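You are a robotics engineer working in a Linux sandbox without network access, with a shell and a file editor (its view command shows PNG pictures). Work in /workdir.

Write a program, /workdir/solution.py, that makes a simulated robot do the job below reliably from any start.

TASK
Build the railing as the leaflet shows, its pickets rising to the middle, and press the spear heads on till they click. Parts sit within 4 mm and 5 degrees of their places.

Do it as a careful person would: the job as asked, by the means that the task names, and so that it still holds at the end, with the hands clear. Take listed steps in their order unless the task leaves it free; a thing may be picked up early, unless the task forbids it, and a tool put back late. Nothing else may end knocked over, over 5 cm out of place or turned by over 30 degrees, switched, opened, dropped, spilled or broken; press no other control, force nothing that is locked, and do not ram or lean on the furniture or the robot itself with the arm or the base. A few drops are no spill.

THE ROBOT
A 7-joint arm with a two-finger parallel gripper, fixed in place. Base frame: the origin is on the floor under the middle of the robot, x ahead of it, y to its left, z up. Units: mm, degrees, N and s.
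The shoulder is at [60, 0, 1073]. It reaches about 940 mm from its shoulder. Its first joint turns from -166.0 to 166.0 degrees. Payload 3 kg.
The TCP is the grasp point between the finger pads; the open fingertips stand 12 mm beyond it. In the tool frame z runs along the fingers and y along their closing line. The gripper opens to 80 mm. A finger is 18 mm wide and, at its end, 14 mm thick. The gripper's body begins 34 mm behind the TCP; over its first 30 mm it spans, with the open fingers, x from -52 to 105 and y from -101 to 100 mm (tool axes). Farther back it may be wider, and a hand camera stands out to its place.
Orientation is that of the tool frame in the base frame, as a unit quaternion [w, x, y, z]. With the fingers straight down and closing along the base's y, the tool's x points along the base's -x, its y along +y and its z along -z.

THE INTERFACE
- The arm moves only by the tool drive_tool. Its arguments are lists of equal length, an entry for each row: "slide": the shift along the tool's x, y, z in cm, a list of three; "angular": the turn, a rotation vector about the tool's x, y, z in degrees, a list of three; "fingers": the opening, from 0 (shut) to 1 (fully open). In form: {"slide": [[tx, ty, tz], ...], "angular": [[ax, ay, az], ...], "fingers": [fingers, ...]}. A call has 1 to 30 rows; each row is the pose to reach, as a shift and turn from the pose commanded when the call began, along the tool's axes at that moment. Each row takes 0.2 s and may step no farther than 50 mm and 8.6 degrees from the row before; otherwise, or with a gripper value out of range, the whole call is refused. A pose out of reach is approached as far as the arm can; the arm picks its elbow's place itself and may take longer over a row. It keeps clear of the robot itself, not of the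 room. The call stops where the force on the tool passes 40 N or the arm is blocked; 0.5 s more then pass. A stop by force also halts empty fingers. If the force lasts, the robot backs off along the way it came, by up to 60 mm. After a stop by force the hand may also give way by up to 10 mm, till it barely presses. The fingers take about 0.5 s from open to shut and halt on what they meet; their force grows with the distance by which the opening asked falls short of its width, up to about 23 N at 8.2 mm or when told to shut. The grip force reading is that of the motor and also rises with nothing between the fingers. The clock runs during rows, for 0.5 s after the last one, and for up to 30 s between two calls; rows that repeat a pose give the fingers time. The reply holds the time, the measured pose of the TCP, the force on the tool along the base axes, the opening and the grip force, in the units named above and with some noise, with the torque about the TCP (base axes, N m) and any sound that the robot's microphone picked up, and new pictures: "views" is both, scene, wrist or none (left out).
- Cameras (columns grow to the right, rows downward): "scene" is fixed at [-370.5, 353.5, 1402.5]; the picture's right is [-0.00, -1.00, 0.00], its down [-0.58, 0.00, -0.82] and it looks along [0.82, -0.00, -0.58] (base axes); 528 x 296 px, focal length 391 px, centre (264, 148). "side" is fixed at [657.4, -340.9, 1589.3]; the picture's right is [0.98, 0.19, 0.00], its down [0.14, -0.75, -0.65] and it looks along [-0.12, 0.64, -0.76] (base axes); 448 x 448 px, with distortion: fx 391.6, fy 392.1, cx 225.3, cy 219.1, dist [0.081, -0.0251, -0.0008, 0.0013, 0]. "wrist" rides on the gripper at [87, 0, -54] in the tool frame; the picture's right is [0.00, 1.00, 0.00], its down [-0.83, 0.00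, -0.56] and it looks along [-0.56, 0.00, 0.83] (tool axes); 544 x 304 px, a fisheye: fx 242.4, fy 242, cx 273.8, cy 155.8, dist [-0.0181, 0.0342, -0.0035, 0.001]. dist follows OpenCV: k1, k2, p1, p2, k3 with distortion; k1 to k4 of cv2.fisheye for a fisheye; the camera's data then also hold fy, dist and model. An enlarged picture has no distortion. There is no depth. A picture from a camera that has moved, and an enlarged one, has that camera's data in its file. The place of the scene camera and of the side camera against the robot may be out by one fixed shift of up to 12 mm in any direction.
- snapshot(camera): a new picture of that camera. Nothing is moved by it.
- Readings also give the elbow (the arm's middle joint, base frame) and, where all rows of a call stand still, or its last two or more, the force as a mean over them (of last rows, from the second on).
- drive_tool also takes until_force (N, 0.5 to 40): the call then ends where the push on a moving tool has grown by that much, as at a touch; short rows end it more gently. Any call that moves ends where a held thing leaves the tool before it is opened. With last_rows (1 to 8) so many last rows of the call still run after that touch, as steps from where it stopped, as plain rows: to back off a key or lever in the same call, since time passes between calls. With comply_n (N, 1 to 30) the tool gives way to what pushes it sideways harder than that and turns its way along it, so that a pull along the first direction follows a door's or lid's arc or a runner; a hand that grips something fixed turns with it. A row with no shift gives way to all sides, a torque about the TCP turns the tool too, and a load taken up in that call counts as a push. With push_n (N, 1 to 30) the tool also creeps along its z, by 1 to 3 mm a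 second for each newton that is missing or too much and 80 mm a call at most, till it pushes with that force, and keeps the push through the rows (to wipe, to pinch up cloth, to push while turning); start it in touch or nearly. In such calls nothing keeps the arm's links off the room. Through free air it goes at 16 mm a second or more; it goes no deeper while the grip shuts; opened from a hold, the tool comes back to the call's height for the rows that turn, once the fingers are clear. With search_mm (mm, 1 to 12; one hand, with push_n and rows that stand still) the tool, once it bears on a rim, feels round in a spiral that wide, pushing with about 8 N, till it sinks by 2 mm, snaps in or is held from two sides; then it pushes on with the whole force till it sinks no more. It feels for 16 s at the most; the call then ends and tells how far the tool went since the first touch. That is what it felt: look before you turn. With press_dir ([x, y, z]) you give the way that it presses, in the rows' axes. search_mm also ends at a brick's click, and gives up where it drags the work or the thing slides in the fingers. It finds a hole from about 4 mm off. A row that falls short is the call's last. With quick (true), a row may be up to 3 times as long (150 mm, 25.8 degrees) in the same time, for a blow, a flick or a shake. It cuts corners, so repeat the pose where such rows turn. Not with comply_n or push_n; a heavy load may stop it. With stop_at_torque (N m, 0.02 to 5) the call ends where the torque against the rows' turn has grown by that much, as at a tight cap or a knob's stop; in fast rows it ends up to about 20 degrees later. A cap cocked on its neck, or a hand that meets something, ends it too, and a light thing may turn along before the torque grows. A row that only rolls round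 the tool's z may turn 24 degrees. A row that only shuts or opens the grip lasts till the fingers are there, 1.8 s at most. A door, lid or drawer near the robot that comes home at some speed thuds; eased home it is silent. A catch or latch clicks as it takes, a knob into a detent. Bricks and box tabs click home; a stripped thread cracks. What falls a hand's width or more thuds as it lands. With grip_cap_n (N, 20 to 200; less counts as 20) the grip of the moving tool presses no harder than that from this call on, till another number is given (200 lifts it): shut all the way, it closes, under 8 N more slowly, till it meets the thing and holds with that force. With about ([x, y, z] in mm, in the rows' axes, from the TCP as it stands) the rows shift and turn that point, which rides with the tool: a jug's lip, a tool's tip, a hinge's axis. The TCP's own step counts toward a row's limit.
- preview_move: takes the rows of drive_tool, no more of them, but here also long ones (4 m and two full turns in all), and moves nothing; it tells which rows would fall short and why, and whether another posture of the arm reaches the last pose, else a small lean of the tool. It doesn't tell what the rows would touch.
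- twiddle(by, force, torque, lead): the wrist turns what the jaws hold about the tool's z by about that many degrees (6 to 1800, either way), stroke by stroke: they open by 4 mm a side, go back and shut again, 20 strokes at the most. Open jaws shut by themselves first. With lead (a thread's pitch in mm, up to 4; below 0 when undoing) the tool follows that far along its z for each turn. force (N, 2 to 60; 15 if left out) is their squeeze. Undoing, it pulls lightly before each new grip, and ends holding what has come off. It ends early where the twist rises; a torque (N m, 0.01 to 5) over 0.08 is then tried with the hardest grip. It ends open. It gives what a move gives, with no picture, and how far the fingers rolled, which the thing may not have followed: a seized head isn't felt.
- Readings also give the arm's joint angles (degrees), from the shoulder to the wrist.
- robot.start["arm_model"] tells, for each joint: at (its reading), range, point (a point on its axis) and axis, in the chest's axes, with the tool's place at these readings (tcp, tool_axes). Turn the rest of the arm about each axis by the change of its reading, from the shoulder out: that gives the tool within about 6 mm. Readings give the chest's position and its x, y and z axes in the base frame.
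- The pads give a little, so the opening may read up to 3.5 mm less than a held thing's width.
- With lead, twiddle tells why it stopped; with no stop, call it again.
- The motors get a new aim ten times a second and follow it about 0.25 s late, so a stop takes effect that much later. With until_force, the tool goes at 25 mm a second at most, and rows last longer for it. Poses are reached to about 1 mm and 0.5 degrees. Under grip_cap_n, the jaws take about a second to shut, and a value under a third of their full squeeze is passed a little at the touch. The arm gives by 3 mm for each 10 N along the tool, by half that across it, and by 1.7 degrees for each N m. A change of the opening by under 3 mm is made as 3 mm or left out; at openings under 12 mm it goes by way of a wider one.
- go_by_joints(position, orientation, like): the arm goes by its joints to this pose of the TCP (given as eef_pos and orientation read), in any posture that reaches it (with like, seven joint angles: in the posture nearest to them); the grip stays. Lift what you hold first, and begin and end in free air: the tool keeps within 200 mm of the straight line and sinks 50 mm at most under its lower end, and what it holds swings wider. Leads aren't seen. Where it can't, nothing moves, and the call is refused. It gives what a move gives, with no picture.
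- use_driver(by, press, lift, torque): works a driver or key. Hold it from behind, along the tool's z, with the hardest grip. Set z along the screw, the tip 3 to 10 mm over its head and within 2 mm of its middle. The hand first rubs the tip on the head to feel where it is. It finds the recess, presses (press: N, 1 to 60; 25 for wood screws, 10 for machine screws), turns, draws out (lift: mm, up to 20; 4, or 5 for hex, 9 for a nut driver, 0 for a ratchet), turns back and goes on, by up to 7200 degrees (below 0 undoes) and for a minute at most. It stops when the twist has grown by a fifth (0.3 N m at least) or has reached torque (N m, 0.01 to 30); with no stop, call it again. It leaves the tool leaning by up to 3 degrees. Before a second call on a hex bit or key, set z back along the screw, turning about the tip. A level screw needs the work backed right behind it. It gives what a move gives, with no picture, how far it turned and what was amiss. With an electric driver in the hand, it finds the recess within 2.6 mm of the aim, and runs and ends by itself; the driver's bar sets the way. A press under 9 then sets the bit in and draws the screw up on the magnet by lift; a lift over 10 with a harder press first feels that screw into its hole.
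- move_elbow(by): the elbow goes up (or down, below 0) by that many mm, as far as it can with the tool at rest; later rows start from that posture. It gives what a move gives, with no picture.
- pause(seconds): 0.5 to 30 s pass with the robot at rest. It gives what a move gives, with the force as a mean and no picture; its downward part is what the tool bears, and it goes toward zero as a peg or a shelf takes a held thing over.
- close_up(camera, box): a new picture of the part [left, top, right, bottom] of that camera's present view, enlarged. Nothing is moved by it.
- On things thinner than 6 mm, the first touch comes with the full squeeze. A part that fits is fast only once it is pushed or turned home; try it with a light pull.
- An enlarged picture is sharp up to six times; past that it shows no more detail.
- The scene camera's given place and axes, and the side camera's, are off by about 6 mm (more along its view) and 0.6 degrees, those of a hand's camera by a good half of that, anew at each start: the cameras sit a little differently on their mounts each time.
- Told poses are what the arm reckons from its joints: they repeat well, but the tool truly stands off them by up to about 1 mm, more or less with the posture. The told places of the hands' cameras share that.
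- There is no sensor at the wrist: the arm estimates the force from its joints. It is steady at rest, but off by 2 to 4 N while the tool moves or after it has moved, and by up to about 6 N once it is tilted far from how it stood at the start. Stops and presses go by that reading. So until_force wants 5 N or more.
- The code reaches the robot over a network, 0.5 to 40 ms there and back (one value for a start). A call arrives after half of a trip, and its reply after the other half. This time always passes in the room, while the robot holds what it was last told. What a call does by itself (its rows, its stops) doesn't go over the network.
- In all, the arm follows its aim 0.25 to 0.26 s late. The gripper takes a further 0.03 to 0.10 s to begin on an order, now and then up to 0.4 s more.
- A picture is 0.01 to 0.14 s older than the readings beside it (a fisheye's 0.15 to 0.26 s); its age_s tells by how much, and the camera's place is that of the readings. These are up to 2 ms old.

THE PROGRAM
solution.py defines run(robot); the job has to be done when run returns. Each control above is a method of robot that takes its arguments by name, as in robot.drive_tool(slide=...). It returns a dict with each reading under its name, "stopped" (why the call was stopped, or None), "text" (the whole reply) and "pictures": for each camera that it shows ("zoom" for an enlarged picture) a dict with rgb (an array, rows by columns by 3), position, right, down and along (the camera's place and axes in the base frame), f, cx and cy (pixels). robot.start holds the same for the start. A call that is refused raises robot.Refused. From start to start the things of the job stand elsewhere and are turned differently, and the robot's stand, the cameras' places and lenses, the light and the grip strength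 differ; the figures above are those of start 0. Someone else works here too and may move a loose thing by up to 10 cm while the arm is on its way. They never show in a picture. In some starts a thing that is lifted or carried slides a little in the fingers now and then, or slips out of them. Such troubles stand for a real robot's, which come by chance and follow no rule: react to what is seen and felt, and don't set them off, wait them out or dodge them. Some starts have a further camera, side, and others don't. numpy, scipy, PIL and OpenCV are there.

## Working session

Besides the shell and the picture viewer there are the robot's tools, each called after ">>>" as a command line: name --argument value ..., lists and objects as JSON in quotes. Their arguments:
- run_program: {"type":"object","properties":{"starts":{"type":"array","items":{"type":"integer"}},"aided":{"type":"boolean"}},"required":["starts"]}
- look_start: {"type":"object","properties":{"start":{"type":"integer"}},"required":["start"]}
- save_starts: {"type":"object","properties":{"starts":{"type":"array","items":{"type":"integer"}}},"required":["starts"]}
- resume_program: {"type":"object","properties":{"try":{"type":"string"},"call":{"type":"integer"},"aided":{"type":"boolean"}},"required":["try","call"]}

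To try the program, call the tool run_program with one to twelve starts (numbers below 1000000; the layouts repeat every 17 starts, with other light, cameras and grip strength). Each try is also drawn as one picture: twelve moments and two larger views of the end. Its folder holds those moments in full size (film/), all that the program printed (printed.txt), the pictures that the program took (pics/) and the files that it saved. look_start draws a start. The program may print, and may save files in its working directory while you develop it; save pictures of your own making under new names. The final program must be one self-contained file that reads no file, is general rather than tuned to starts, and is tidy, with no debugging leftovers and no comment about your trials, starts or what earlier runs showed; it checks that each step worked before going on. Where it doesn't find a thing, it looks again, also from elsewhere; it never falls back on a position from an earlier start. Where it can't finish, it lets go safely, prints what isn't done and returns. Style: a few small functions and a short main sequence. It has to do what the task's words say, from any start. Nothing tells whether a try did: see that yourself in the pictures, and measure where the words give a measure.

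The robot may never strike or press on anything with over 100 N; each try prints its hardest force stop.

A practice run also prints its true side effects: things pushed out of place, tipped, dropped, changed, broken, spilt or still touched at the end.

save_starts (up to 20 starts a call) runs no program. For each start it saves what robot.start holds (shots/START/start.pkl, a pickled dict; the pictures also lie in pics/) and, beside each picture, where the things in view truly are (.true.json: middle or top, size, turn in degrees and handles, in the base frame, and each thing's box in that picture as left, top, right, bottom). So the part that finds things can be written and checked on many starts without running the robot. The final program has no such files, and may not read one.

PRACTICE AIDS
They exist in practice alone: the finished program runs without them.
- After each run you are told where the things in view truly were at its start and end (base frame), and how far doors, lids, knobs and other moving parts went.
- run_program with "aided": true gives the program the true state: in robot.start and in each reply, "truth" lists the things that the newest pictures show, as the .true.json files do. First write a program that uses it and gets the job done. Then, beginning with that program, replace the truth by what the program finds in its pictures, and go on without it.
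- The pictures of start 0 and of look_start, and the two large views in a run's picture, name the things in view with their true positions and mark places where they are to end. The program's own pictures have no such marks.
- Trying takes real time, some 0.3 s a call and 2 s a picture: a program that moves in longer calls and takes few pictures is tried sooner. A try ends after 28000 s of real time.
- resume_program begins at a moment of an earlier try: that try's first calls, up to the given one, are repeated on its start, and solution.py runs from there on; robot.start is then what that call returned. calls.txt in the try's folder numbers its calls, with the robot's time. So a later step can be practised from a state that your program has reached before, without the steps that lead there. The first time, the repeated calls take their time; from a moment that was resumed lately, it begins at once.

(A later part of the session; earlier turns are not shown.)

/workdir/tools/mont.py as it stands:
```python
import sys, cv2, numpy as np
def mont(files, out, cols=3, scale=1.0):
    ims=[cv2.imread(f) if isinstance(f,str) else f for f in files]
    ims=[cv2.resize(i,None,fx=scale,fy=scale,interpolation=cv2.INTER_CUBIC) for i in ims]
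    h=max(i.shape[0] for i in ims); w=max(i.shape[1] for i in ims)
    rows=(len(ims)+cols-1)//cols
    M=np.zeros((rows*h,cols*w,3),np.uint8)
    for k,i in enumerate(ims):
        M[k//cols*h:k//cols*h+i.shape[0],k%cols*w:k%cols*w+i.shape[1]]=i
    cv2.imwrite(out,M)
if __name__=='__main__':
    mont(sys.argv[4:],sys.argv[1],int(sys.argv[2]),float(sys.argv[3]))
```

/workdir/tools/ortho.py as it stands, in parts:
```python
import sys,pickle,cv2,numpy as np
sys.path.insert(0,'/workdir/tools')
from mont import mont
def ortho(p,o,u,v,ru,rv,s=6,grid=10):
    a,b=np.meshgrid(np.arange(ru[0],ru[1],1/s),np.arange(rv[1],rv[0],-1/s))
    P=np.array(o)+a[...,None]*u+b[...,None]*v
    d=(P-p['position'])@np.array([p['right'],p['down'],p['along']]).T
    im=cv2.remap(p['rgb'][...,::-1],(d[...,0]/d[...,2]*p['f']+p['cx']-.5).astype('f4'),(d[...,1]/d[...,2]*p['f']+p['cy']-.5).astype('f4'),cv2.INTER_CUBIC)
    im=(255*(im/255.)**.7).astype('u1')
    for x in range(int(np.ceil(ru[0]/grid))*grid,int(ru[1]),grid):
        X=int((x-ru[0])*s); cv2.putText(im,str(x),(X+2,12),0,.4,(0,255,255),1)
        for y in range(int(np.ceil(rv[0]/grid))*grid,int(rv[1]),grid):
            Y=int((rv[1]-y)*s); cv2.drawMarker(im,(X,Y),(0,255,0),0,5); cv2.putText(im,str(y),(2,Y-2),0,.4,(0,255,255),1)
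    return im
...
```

View /workdir/tmp/a.png

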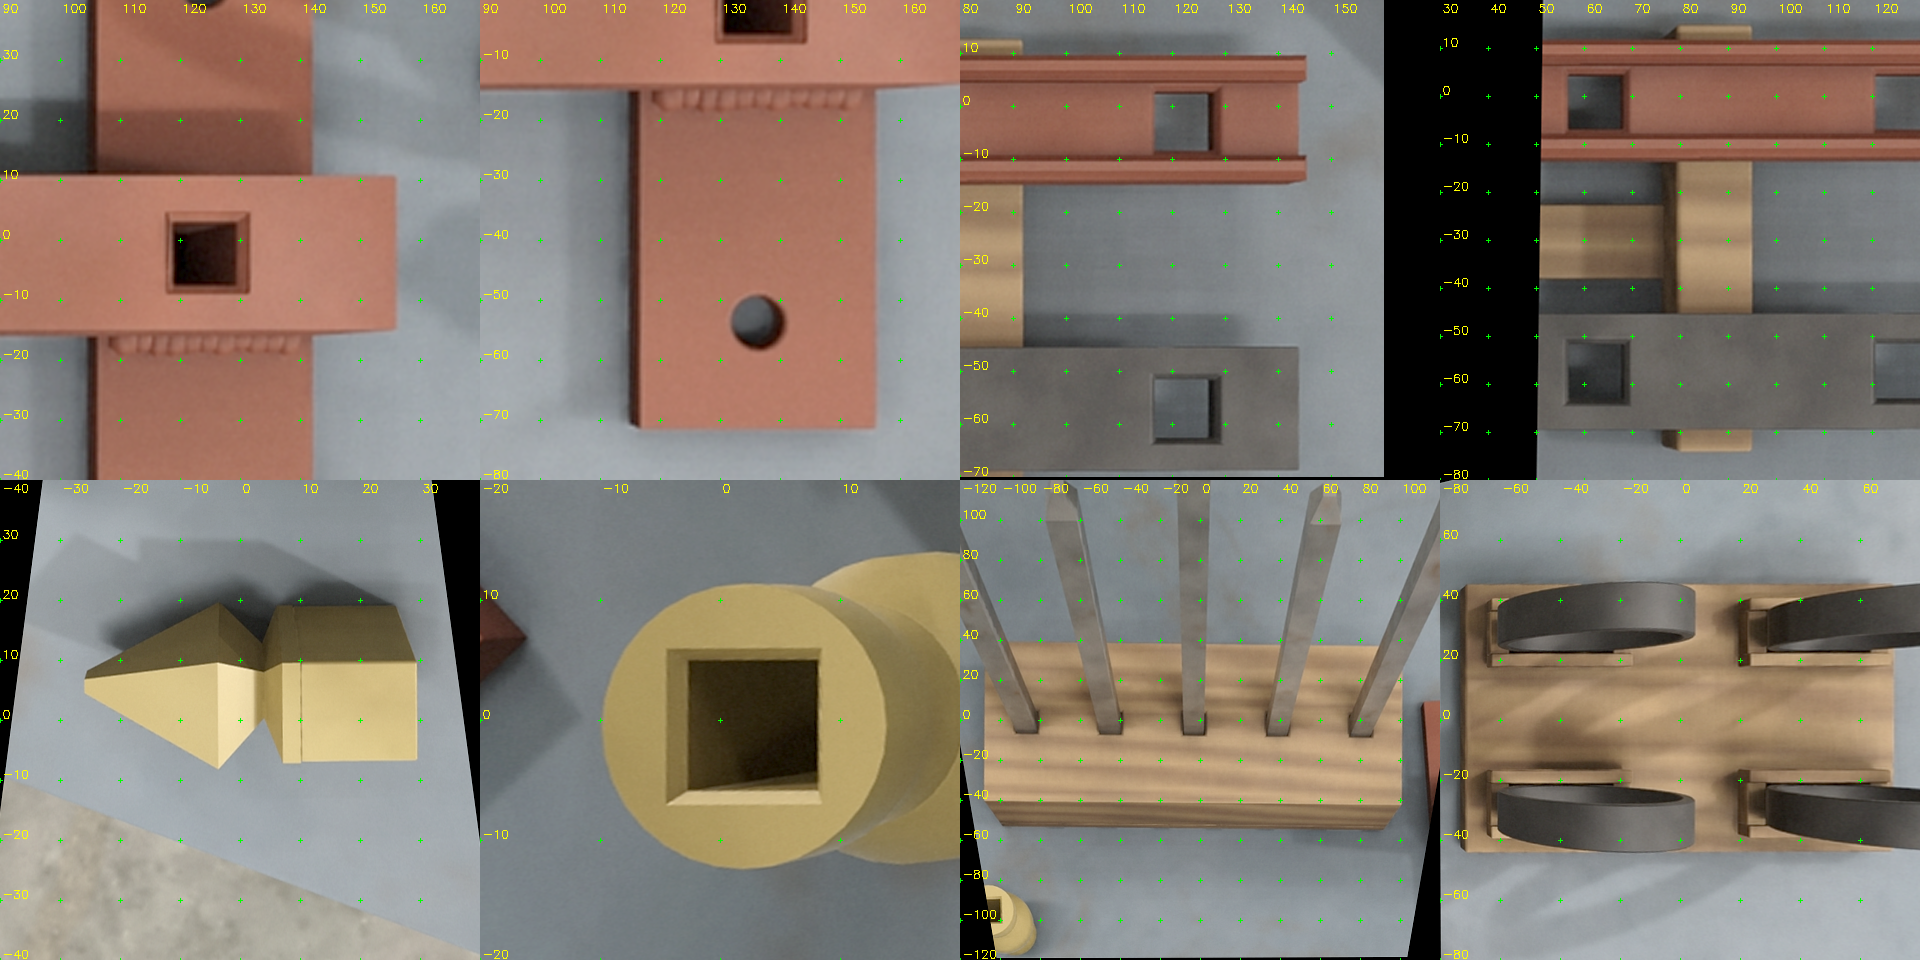

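```bash
cd /workdir; mkdir -p src; cat > src/00_head.py <<'E'
"""Builds the border railing of the leaflet.

Every part is known by its shape. Its pose is measured by fitting that shape to the edges in the
wrist camera's pictures: before it is picked, while it is held over its place, and once it is left
there. Grips are chosen from many by reach and by room for the arm. Units are mm, degrees and N.
"""
import itertools
from collections import namedtuple

import cv2
import numpy as np
from scipy.spatial import ConvexHull
from scipy.spatial.transform import Rotation


# ---------------------------------------------------------------- poses

def pose(turn=np.eye(3), place=(0, 0, 0)):
    T = np.eye(4)
    T[:3, :3], T[:3, 3] = turn, place
    return T


def shift(x=0.0, y=0.0, z=0.0):
    return pose(place=(x, y, z))


def spin(axis, degrees):
    c, s = np.cos(np.radians(degrees)), np.sin(np.radians(degrees))
    i, j = {"x": (1, 2), "y": (2, 0), "z": (0, 1)}[axis]
    T = np.eye(4)
    T[i, i], T[i, j], T[j, i], T[j, j] = c, -s, s, c
    return T


def nudge(v):
    """The pose of a shift v[:3] and a rotation vector v[3:]."""
    return pose(cv2.Rodrigues(np.radians(np.asarray(v[3:], float)))[0], v[:3])


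def apart(A, B):
    """The nudge that takes A to B, in A's axes."""
    D = inverse(A) @ B
    return np.r_[D[:3, 3], Rotation.from_matrix(D[:3, :3]).as_rotvec(degrees=True)]


def inverse(T):
    return pose(T[:3, :3].T, -T[:3, :3].T @ T[:3, 3])


def carry(T, points):
    return np.asarray(points, float) @ T[:3, :3].T + T[:3, 3]


def heading(v):
    return np.degrees(np.arctan2(v[1], v[0]))


def wrap(angle, period=360):
    return (angle + period / 2) % period - period / 2


def length(v):
    return np.linalg.norm(v, axis=-1)


E
cat > src/10_shape.py <<'E'
# ---------------------------------------------------------------- shapes

def box(x0, x1, y0, y1, z0, z1):
    return np.array(list(itertools.product((x0, x1), (y0, y1), (z0, z1))), float)


def square(width, z, x=0.0):
    return np.array([(x + i * width / 2, j * width / 2, z) for i, j in ((1, 1), (-1, 1), (-1, -1), (1, -1))])


def circle(width, z, x=0.0, y=0.0, corners=32):
    a = np.arange(corners) * 2 * np.pi / corners
    return np.c_[x + width / 2 * np.cos(a), y + width / 2 * np.sin(a), np.full(corners, z)]


def stack(section, *levels):
    return np.vstack([section(width, z) for width, z in levels])


class Shape:
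    """A thing made of convex solids, with outlines (corners, facing) drawn on it."""

    def __init__(self, solids, outlines=(), step=2.0):
        self.solids, self.planes, edges = solids, [], []
        for corners in solids:
            hull = ConvexHull(corners)
            self.planes.append(np.unique(hull.equations.round(4), axis=0))
            for i, (face, neighbours) in enumerate(zip(hull.simplices, hull.neighbors)):
                for k, j in enumerate(neighbours):
                    if j > i and hull.equations[i, :3] @ hull.equations[j, :3] < 0.9999:
                        edges.append((*corners[np.delete(face, k)], *hull.equations[[i, j], :3]))
        for corners, facing in outlines:
            edges += [(a, b, facing, np.negative(facing) * 0) for a, b in zip(corners, np.roll(corners, 1, 0))]
        rows = []
        for a, b, one, other in edges:
            count = max(1, round(length(b - a) / step))
            rows += [(a + (b - a) * (k + 0.5) / count, (b - a) / length(b - a), one, other) for k in range(count)]
        self.points, self.ways, self.one, self.other = np.array(rows, float).transpose(1, 0, 2)
        self.sharp = np.sum(self.one * self.other, 1) < 0.9
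        self.corners = np.vstack(solids)

    def hides(self, eye, points):
        """Which of the points lie behind this thing, seen from the eye."""
        hidden = np.zeros(len(points), bool)
        for planes in self.planes:
            out = planes[:, :3] @ eye + planes[:, 3] + 0.15
            rate = (points - eye) @ planes[:, :3].T
            cross = -out / np.where(abs(rate) < 1e-9, 1e-9, rate)
            enter = np.where(rate < 0, cross, 0).max(1)
            hidden |= np.maximum(enter, 0) < np.where(rate >= 0, cross, 1).min(1).clip(max=1)
        return hidden

    def gap(self, points):
        """How far each point lies outside this thing, at the least."""
        return np.min([(points @ planes[:, :3].T + planes[:, 3]).max(-1) for planes in self.planes], 0)


E
cat > src/30_vision.py <<'E'
# ---------------------------------------------------------------- fitting shapes to pictures

class View:
    """An undistorted picture, with the told pose of its camera."""

    def __init__(self, picture):
        axes = Rotation.from_matrix(np.array([picture[k] for k in ("right", "down", "along")]).T)
        self.told = self.eye = pose(axes.as_matrix(), picture["position"])
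        self.f, self.centre = picture["f"], np.array([picture["cx"], picture["cy"]]) - 0.5
        self.rgb = picture["rgb"]
        self.size = np.array(self.rgb.shape[1::-1])
        self.lab = cv2.cvtColor(self.rgb.astype(np.float32) / 255, cv2.COLOR_RGB2Lab) * np.float32([1, 1.5, 1.5])
        self.hand = []

    def project(self, points):
        """Pixels of points given in the camera's axes."""
        return points[..., :2] / np.maximum(points[..., 2:], 1) * self.f + self.centre

    def holds(self, pixels, margin=4):
        return np.all((pixels > margin) & (pixels < self.size - margin), -1)

    def edges_of(self, shape, T, others=()):
        """The points on the shape's edges that this view shows, and the edges' directions there."""
        eye = carry(inverse(T), self.eye[:3, 3])
        ray = (eye - shape.points) / length(eye - shape.points)[:, None]
        one, other = np.sum(ray * shape.one, 1), np.sum(ray * shape.other, 1)
        shown = np.where(shape.sharp, np.maximum(one, other) > 0.02, one * other < 0)
        shown &= abs(np.sum(ray * shape.ways, 1)) < 0.97
        shown &= self.holds(self.project(carry(inverse(self.eye) @ T, shape.points)))
        points, ways = shape.points[shown], shape.ways[shown]
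        for thing, at in [(shape, T), *others, *self.hand]:
            shown = ~thing.hides(carry(inverse(at), self.eye[:3, 3]), carry(inverse(at) @ T, points))
            points, ways = points[shown], ways[shown]
        return points, ways

    def lines(self, C, points, ways):
        """Pixels and unit normals of edge points; C takes the points to the camera's axes."""
        pixels = self.project(carry(C, points))
        along = self.project(carry(C, points + 0.1 * ways)) - pixels
        return pixels, along[:, ::-1] * (1, -1) / length(along)[:, None]

    def nearest_edge(self, pixels, normals, reach):
        """How far along each normal the likeliest edge lies, and how clear it is (0 to 1)."""
        step = max(0.5, reach / 8)
        across = np.arange(-24, 25) * step
        along = np.array([-3, -1.5, 0, 1.5, 3])[:, None, None] * (normals[:, ::-1] * (1, -1))[:, None, None]
        grid = np.float32(pixels[:, None, None] + across[:, None] * normals[:, None, None] + along)
        grid = grid.reshape(len(pixels), -1, 2)
        colours = cv2.remap(self.lab, grid, None, cv2.INTER_LINEAR, borderMode=cv2.BORDER_REPLICATE)
        colours = colours.reshape(len(pixels), 5, -1, 3).mean(1)
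        colours = cv2.GaussianBlur(colours, (7, 1), max(0.8, 0.9 / step))
        strength = length(np.gradient(colours, axis=1)) / min(step, 1)
        clear = strength / (strength + 1.0)
        peak = (strength >= np.roll(strength, 1, 1)) & (strength > np.roll(strength, -1, 1))
        best = (peak * clear ** 2 * np.exp(-0.5 * (across / reach) ** 2))[:, 1:-1].argmax(1) + 1
        a, b, c = (strength[np.arange(len(best)), best + k] for k in (-1, 0, 1))
        offset = across[best] + step * np.clip(0.5 * (a - c) / np.minimum(a - 2 * b + c, -1e-6), -1, 1)
        return offset, b ** 2 / (b ** 2 + 0.8 ** 2)

    def grain(self, blur):
        """Per pixel, the cosine and sine of twice the direction across the edge there."""
        smooth = cv2.GaussianBlur(self.lab, (0, 0), 1.2)
        gy, gx = np.gradient(smooth, axis=(0, 1))
        xx, yy, xy = (gx * gx).sum(2), (gy * gy).sum(2), (gx * gy).sum(2)
        return cv2.GaussianBlur(np.dstack([xx - yy, 2 * xy]) / (xx + yy + 0.7)[..., None], (0, 0), blur)


def settle(pairs, cameras, spread, reaches=(1.5, 1.0, 0.6, 0.4, 0.3, 0.3)):
    """Finds the numbers x that lay edge points on the pictures' edges.

    pairs holds (view, points, ways); cameras(x) gives, for each pair, the pose of its points in the
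    camera; spread is how far each number is likely to be from 0. Returns x and the share of the
    points that then lie on an edge.
    """
    x, spread = np.zeros(len(spread)), np.asarray(spread, float)
    for reach in reaches:
        here = cameras(x)
        moved = [cameras(x + 0.01 * e) for e in np.eye(len(x))]
        slopes, misses, clears, reach_px = [], [], [], []
        for i, (view, points, ways) in enumerate(pairs):
            pixels, normals = view.lines(here[i], points, ways)
            reach_px.append(np.full(len(points), max(1.0, reach * view.f / carry(here[i], points)[:, 2].mean())))
            miss, clear = view.nearest_edge(pixels, normals, reach_px[-1][0])
            slopes.append(np.array([np.sum((view.project(carry(m[i], points)) - pixels) * normals, 1) / 0.01
                                    for m in moved]).T)
            misses.append(miss)
            clears.append(clear)
        slope, miss, clear, reach_px = map(np.concatenate, (slopes, misses, clears, reach_px))
        change = np.zeros(len(x))
        for _ in range(5):
            rest = (miss - slope @ change) / reach_px
            weight = clear / (1 + 2 * rest ** 2) ** 2 / (2 * reach_px) ** 2
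            change = np.linalg.solve(slope.T @ (slope * weight[:, None]) + np.diag(spread ** -2),
                                     slope.T @ (weight * miss) - x / spread ** 2)
        x += change
    return x, np.mean(clear * (abs(rest) < 1))


E
cat > tools/dev.py <<'E'
import glob,pickle,sys
sys.path.insert(0,'/workdir/tools')
from mont import mont
for _f in sorted(glob.glob('/workdir/src/*.py')): exec(compile(open(_f).read(),_f,'exec'))
np.set_printoptions(precision=2,suppress=True,linewidth=200)
def draw(view,items,others=(),gam=.75,im=None):
    if im is None: im=(255*(view.rgb[...,::-1]/255.)**gam).astype('u1').copy()
    for k,(s,T) in enumerate(items):
        p,w=view.edges_of(s,T,others)
        for u in view.project(carry(inverse(view.eye)@T,p)):
            cv2.circle(im,(int(round(u[0]*16)),int(round(u[1]*16))),8,[(0,255,0),(255,255,0),(255,0,255)][k%3],-1,cv2.LINE_AA,4)
    return im
E
cat > exp/calib0.py <<'E'
exec(open('/workdir/tools/dev.py').read())
L=pickle.load(open('runs/005_start0/log.pkl','rb'))
V=[View(l[2]) for l in L]
UP=(0,0,1)
def base(pitch=63,w=26,h=38,fh=6,ho=14,L=160,fy=70,fx=120,hd=9,hy=52,hx=140):
    return Shape([box(-L,L,-w/2,w/2,fh,h),box(fx,L,-fy,fy,0,fh),box(-L,-fx,-fy,fy,0,fh)],[(square(ho,h,k*pitch),UP) for k in range(-2,3)]+[(circle(hd,fh,i*hx,j*hy,12),UP) for i in (1,-1) for j in (1,-1)])
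S=base()
T0=shift(452,371,740)@spin('z',-43)
vs=V[:16]
# per-view free fit first
res=[]
for g in range(4):
    g=vs[4*g:4*g+4]
    T=T0
    for it,re in enumerate([(5,4,3,2,1.5),(1.5,1,.6,.4,.3,.3)]):
        pairs=[(v,*v.edges_of(S,T)) for v in g]
        x,q=settle(pairs,lambda x:[inverse(v.eye)@T@nudge(x) for v in g],[5,5,5,1,1,1],re)
        T=T@nudge(x)
    print(apart(T0,T),q); res.append(T)
mont([draw(V[i],[(S,res[i//4])]) for i in (1,3,5,13,9,11)],'tmp/a.png',3,1.2)
fix=np.eye(4); T=T0
from scipy.optimize import least_squares
def r(x):
    out=[]
    for g in range(4):
        C=inverse(vs[4*g].told)@res[g]
        out+=list(apart(T0@nudge([x[0],x[1],0,0,0,x[2]]),vs[4*g].told@nudge(x[3:])@C)*[1,1,1,3,3,3])
    return np.r_[out,x[3:6]/10]
s=least_squares(r,np.zeros(9)); print(s.x, s.fun[:24].reshape(4,6))
pickle.dump(s.x,open('tmp/fix0.pkl','wb'))
E
python3 exp/calib0.py
```

```text
[-2.14 -0.65 -2.41  0.1   0.57  0.26] 0.8632646
[-0.24  1.28 -2.4   0.56  0.12  0.24] 0.8992288
[ 2.68 -1.08 -3.26  0.08 -0.03  0.28] 0.8189152
[-2.56 -1.96 -2.36  0.1   0.45  0.07] 0.8357926
[-0.05 -1.05  0.27 -0.16  1.44 -2.34  0.03 -0.34 -0.23] [[ 0.32  0.11  0.23  0.2   0.46 -0.01]
 [-0.48 -0.06  0.24  0.44  0.45 -0.06]
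 [ 0.29 -0.21 -0.64  0.1   1.14  0.04]
 [-0.14  0.16  0.07  0.21  0.29  0.03]]
```

View /workdir/tmp/a.png

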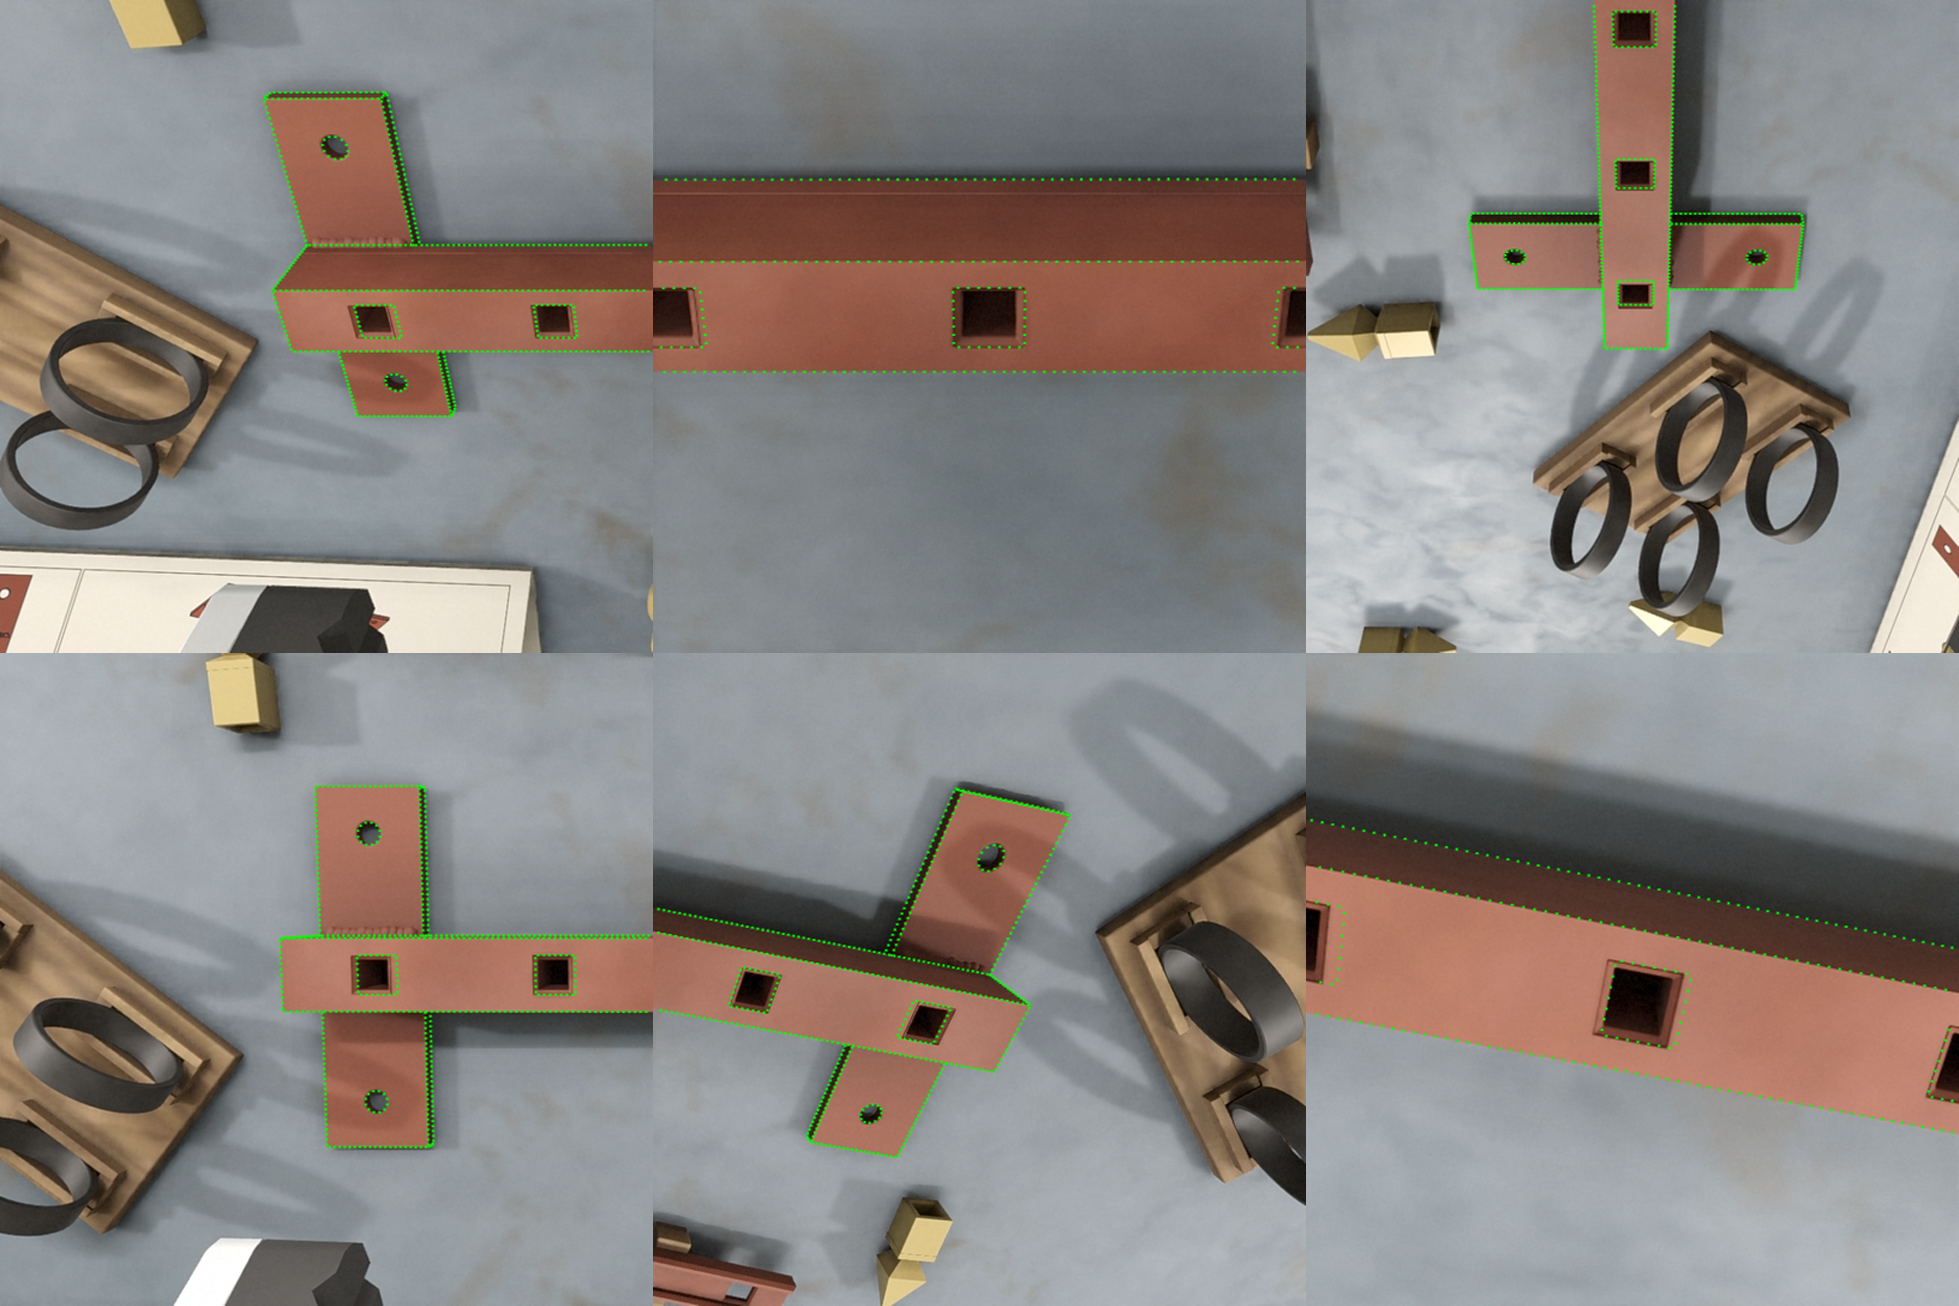

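```bash
cd /workdir; cat > exp/dims.py <<'E'
exec(open('/workdir/tools/dev.py').read())
from scipy.spatial import cKDTree
import inspect
UP=(0,0,1)
def fitdims(make,free,groups,T0,spread=(2,2,1,.3,.3,1),first=(3,2,1.5),others=lambda T:[],name=''):
    D={k:v.default for k,v in inspect.signature(make).parameters.items()}
    Ts=[T0.copy() for g in groups]; S=make(**D)
    for i,g in enumerate(groups):
        for re in (first,(1,.6,.4,.3)):
            T=Ts[i]; pairs=[(v,*v.edges_of(S,T,others(T))) for v in g]
            x,q=settle(pairs,lambda x:[inverse(v.eye)@T@nudge(x) for v in g],spread,re); Ts[i]=T@nudge(x)
    for reach in (1,.8,.6,.5,.4,.3,.25,.2,.2):
        S=make(**D); P=[make(**{**D,k:D[k]+.004}).points for k in free]; trees=[cKDTree(p) for p in P]
        n=len(free)+6*len(groups); J=[];M=[];C=[];Rr=[]
        for i,g in enumerate(groups):
            for v in g:
                p,w=v.edges_of(S,Ts[i],others(Ts[i]))
                if len(p)<3: continue
                Cm=inverse(v.eye)@Ts[i]; px,nr=v.lines(Cm,p,w); rp=max(1,reach*v.f/carry(Cm,p)[:,2].mean())
                m,c=v.nearest_edge(px,nr,rp); j=np.zeros((len(p),n))
                for k in range(len(free)):
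                    dd,ii=trees[k].query(p); j[:,k]=np.sum((v.project(carry(Cm,P[k][ii]))-px)*nr,1)/.004*(dd<.03)
                for k in range(6): j[:,len(free)+6*i+k]=np.sum((v.project(carry(Cm@nudge(np.eye(6)[k]*.01),p))-px)*nr,1)/.01
                J.append(j);M.append(m);C.append(c);Rr.append(np.full(len(p),rp))
        J,M,C,Rr=map(np.concatenate,(J,M,C,Rr)); x=np.zeros(n); sp=np.r_[np.full(len(free),1.),np.tile(spread,len(groups))]
        x0=np.r_[np.zeros(len(free)),np.concatenate([apart(T0,T) for T in Ts])]
        for _ in range(5):
            r=(M-J@x)/Rr; w=C/(1+2*r*r)**2/Rr**2; x=np.linalg.solve(J.T@(J*w[:,None])+np.diag(sp**-2.),J.T@(w*M)-x0/sp**2)
        for k,f in enumerate(free): D[f]+=x[k]
        Ts=[T@nudge(x[len(free)+6*i:][:6]) for i,T in enumerate(Ts)]
    print(name,{k:round(float(D[k]),2) for k in free},'q',np.mean(C*(abs(r)<1)).round(2)); [print('   ',apart(T0,T)) for T in Ts]
    S=make(**D)
    return [draw(v,[(S,T)],others(T)) for g,T in zip(groups,Ts) for v in g]
E
cat > exp/d1.py <<'E'
exec(open('exp/dims.py').read())
L=pickle.load(open('runs/005_start0/log.pkl','rb'))
V=[View(l[2]) for l in L]; fx=pickle.load(open('tmp/fix0.pkl','rb'))[3:]
for v in V: v.eye=v.told@nudge(fx)
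def base(pitch=64,w=26,h=38,fh=6,ho=14,L=160,fy=70,fx=120,hd=9,hy=52,hx=140,hi=11,hz=1.5):
    return Shape([box(-L,L,-w/2,w/2,fh,h),box(fx,L,-fy,fy,0,fh),box(-L,-fx,-fy,fy,0,fh)],[(square(ho,h,k*pitch),UP) for k in range(-2,3)]+[(square(hi,h-hz,k*pitch),UP) for k in range(-2,3)]+[(circle(hd,fh,i*hx,j*hy,12),UP) for i in (1,-1) for j in (1,-1)])
a=fitdims(base,'pitch w h fh ho fy fx hd hy hx hi hz'.split(),[V[4*g+1:4*g+4] for g in range(4)],shift(452,370,740)@spin('z',-42.75),name='base')
def flat(pitch=64,w=24,h=5,ho=13.4,hi=11.6,hz=1,L=150):
    return Shape([box(-L,L,-w/2,w/2,0,h)],[(square(ho,h,k*pitch),UP) for k in range(-2,3)]+[(square(hi,h-hz,k*pitch),UP) for k in range(-2,3)])
G=[V[16+3*g+1:16+3*g+3] for g in range(3)]
b=fitdims(flat,'pitch w h ho hi hz'.split(),G,shift(306,242,754)@spin('z',-47),name='flat')
def chan(pitch=64,w=24,h=10,web=4,ho=13.4,L=150,i0=7,i1=9.5,zc=7.5):
    fl=[np.array([(x,s*y,z) for x in (-L,L) for y,z in ((i0,0),(w/2,0),(w/2,h),(i1,h),(i0,zc))]) for s in (1,-1)]
    return Shape([box(-L,L,-i0,i0,0,web)]+fl,[(square(ho,web,k*pitch),UP) for k in range(-2,3)])
c=fitdims(chan,'pitch w h web ho i0 i1 zc'.split(),G,shift(347,280,754)@spin('z',-47),name='chan')
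def collar(r0=24,z0=6,r1=19,z1=11,rb=30,zb=25,ho=13,hi=11,hz=1.2,r2=26,z2=17,r3=29,z3=21):
    return Shape([stack(circle,(r0,0),(r0,z0),(r1,z1)),stack(circle,(r0,50),(r0,50-z0),(r1,50-z1)),stack(circle,(r1,z1),(r2,z2),(r3,z3),(rb,zb),(r3,50-z3),(r2,50-z2),(r1,50-z1))],[(square(ho,50),UP),(square(hi,50-hz),UP)],1.5)
d=fitdims(collar,'r0 z0 r1 z1 ho hi hz r2 r3'.split(),[[v] for v in V[25:28]],shift(223,429,740)@spin('z',-176),spread=(2,2,.3,.3,.3,2),name='collar')
def spear(w=16.6,z0=19.5,w1=17,z1=22.5,wn=8,zn=26.5,wp=18,zp=33,wt=2.5,L=58):
    return Shape([stack(square,(w,0),(w,z0)),stack(square,(w1,z0),(w1,z1),(wn,zn)),stack(square,(wn,zn),(wp,zp),(wt,L))],[],1)
e=fitdims(spear,'w z0 w1 z1 wn zn wp zp wt L'.split(),[[v] for v in V[28:31]],shift(575,-51,749)@spin('z',-25)@spin('y',-89)@shift(0,0,-29),spread=(.2,2,2,2,.5,.3),name='spear')
mont([b[0],c[2],c[4],d[0],e[1],e[2]],'tmp/a.png',3,1.2)
E
python3 exp/d1.py
```

```text
base {'pitch': 64.13, 'w': 25.97, 'h': 37.57, 'fh': 5.66, 'ho': 14.31, 'fy': 69.95, 'fx': 120.13, 'hd': 9.09, 'hy': 52.0, 'hx': 139.98, 'hi': 11.0, 'hz': 1.5} q 0.92
    [-0.44 -0.19  0.57  0.05  0.12 -0.  ]
    [-1.25 -0.4   0.69  0.15  0.26 -0.01]
    [-1.47 -0.3   0.76  0.08  0.18  0.09]
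    [-0.93 -0.19  0.35  0.02  0.05  0.02]
flat {'pitch': 64.02, 'w': 23.92, 'h': 4.69, 'ho': 13.73, 'hi': 11.6, 'hz': 1.0} q 0.86
    [ 0.55 -0.6   0.61  0.13  0.14  0.32]
    [-0.01 -1.17  0.03 -0.26  0.12  0.31]
    [ 0.4  -0.47  0.29  0.    0.16  0.28]
chan {'pitch': 64.07, 'w': 23.17, 'h': 11.79, 'web': 5.44, 'ho': 13.77, 'i0': 7.25, 'i1': 8.65, 'zc': 10.32} q 0.65
    [-0.09 -0.53  0.11 -0.09  0.09  0.3 ]
    [-0.69 -1.11 -0.26 -0.31  0.21  0.32]
    [ 0.98 -0.26 -1.67  0.16  0.13  0.3 ]
collar {'r0': 24.24, 'z0': 4.97, 'r1': 19.19, 'z1': 10.15, 'ho': 13.25, 'hi': 11.0, 'hz': 1.2, 'r2': 27.57, 'r3': 30.81} q 0.88
    [ 0.26  0.28  0.16 -0.12 -0.17  0.3 ]
    [ 0.43 -0.46  0.1   0.03 -0.13  0.23]
    [ 0.87 -0.71 -0.09  0.09  0.11  0.25]
spear {'w': 16.88, 'z0': 19.99, 'w1': 17.1, 'z1': 23.01, 'wn': 10.37, 'zn': 27.76, 'wp': 18.16, 'zp': 34.03, 'wt': 2.47, 'L': 58.17} q 0.88
    [-0.02 -0.78 -0.83  0.37  0.02 -0.12]
    [ 0.02 -0.57 -1.04  0.31 -0.02 -0.16]
    [ 0.02 -0.73  0.01  0.36 -0.24 -0.02]
```

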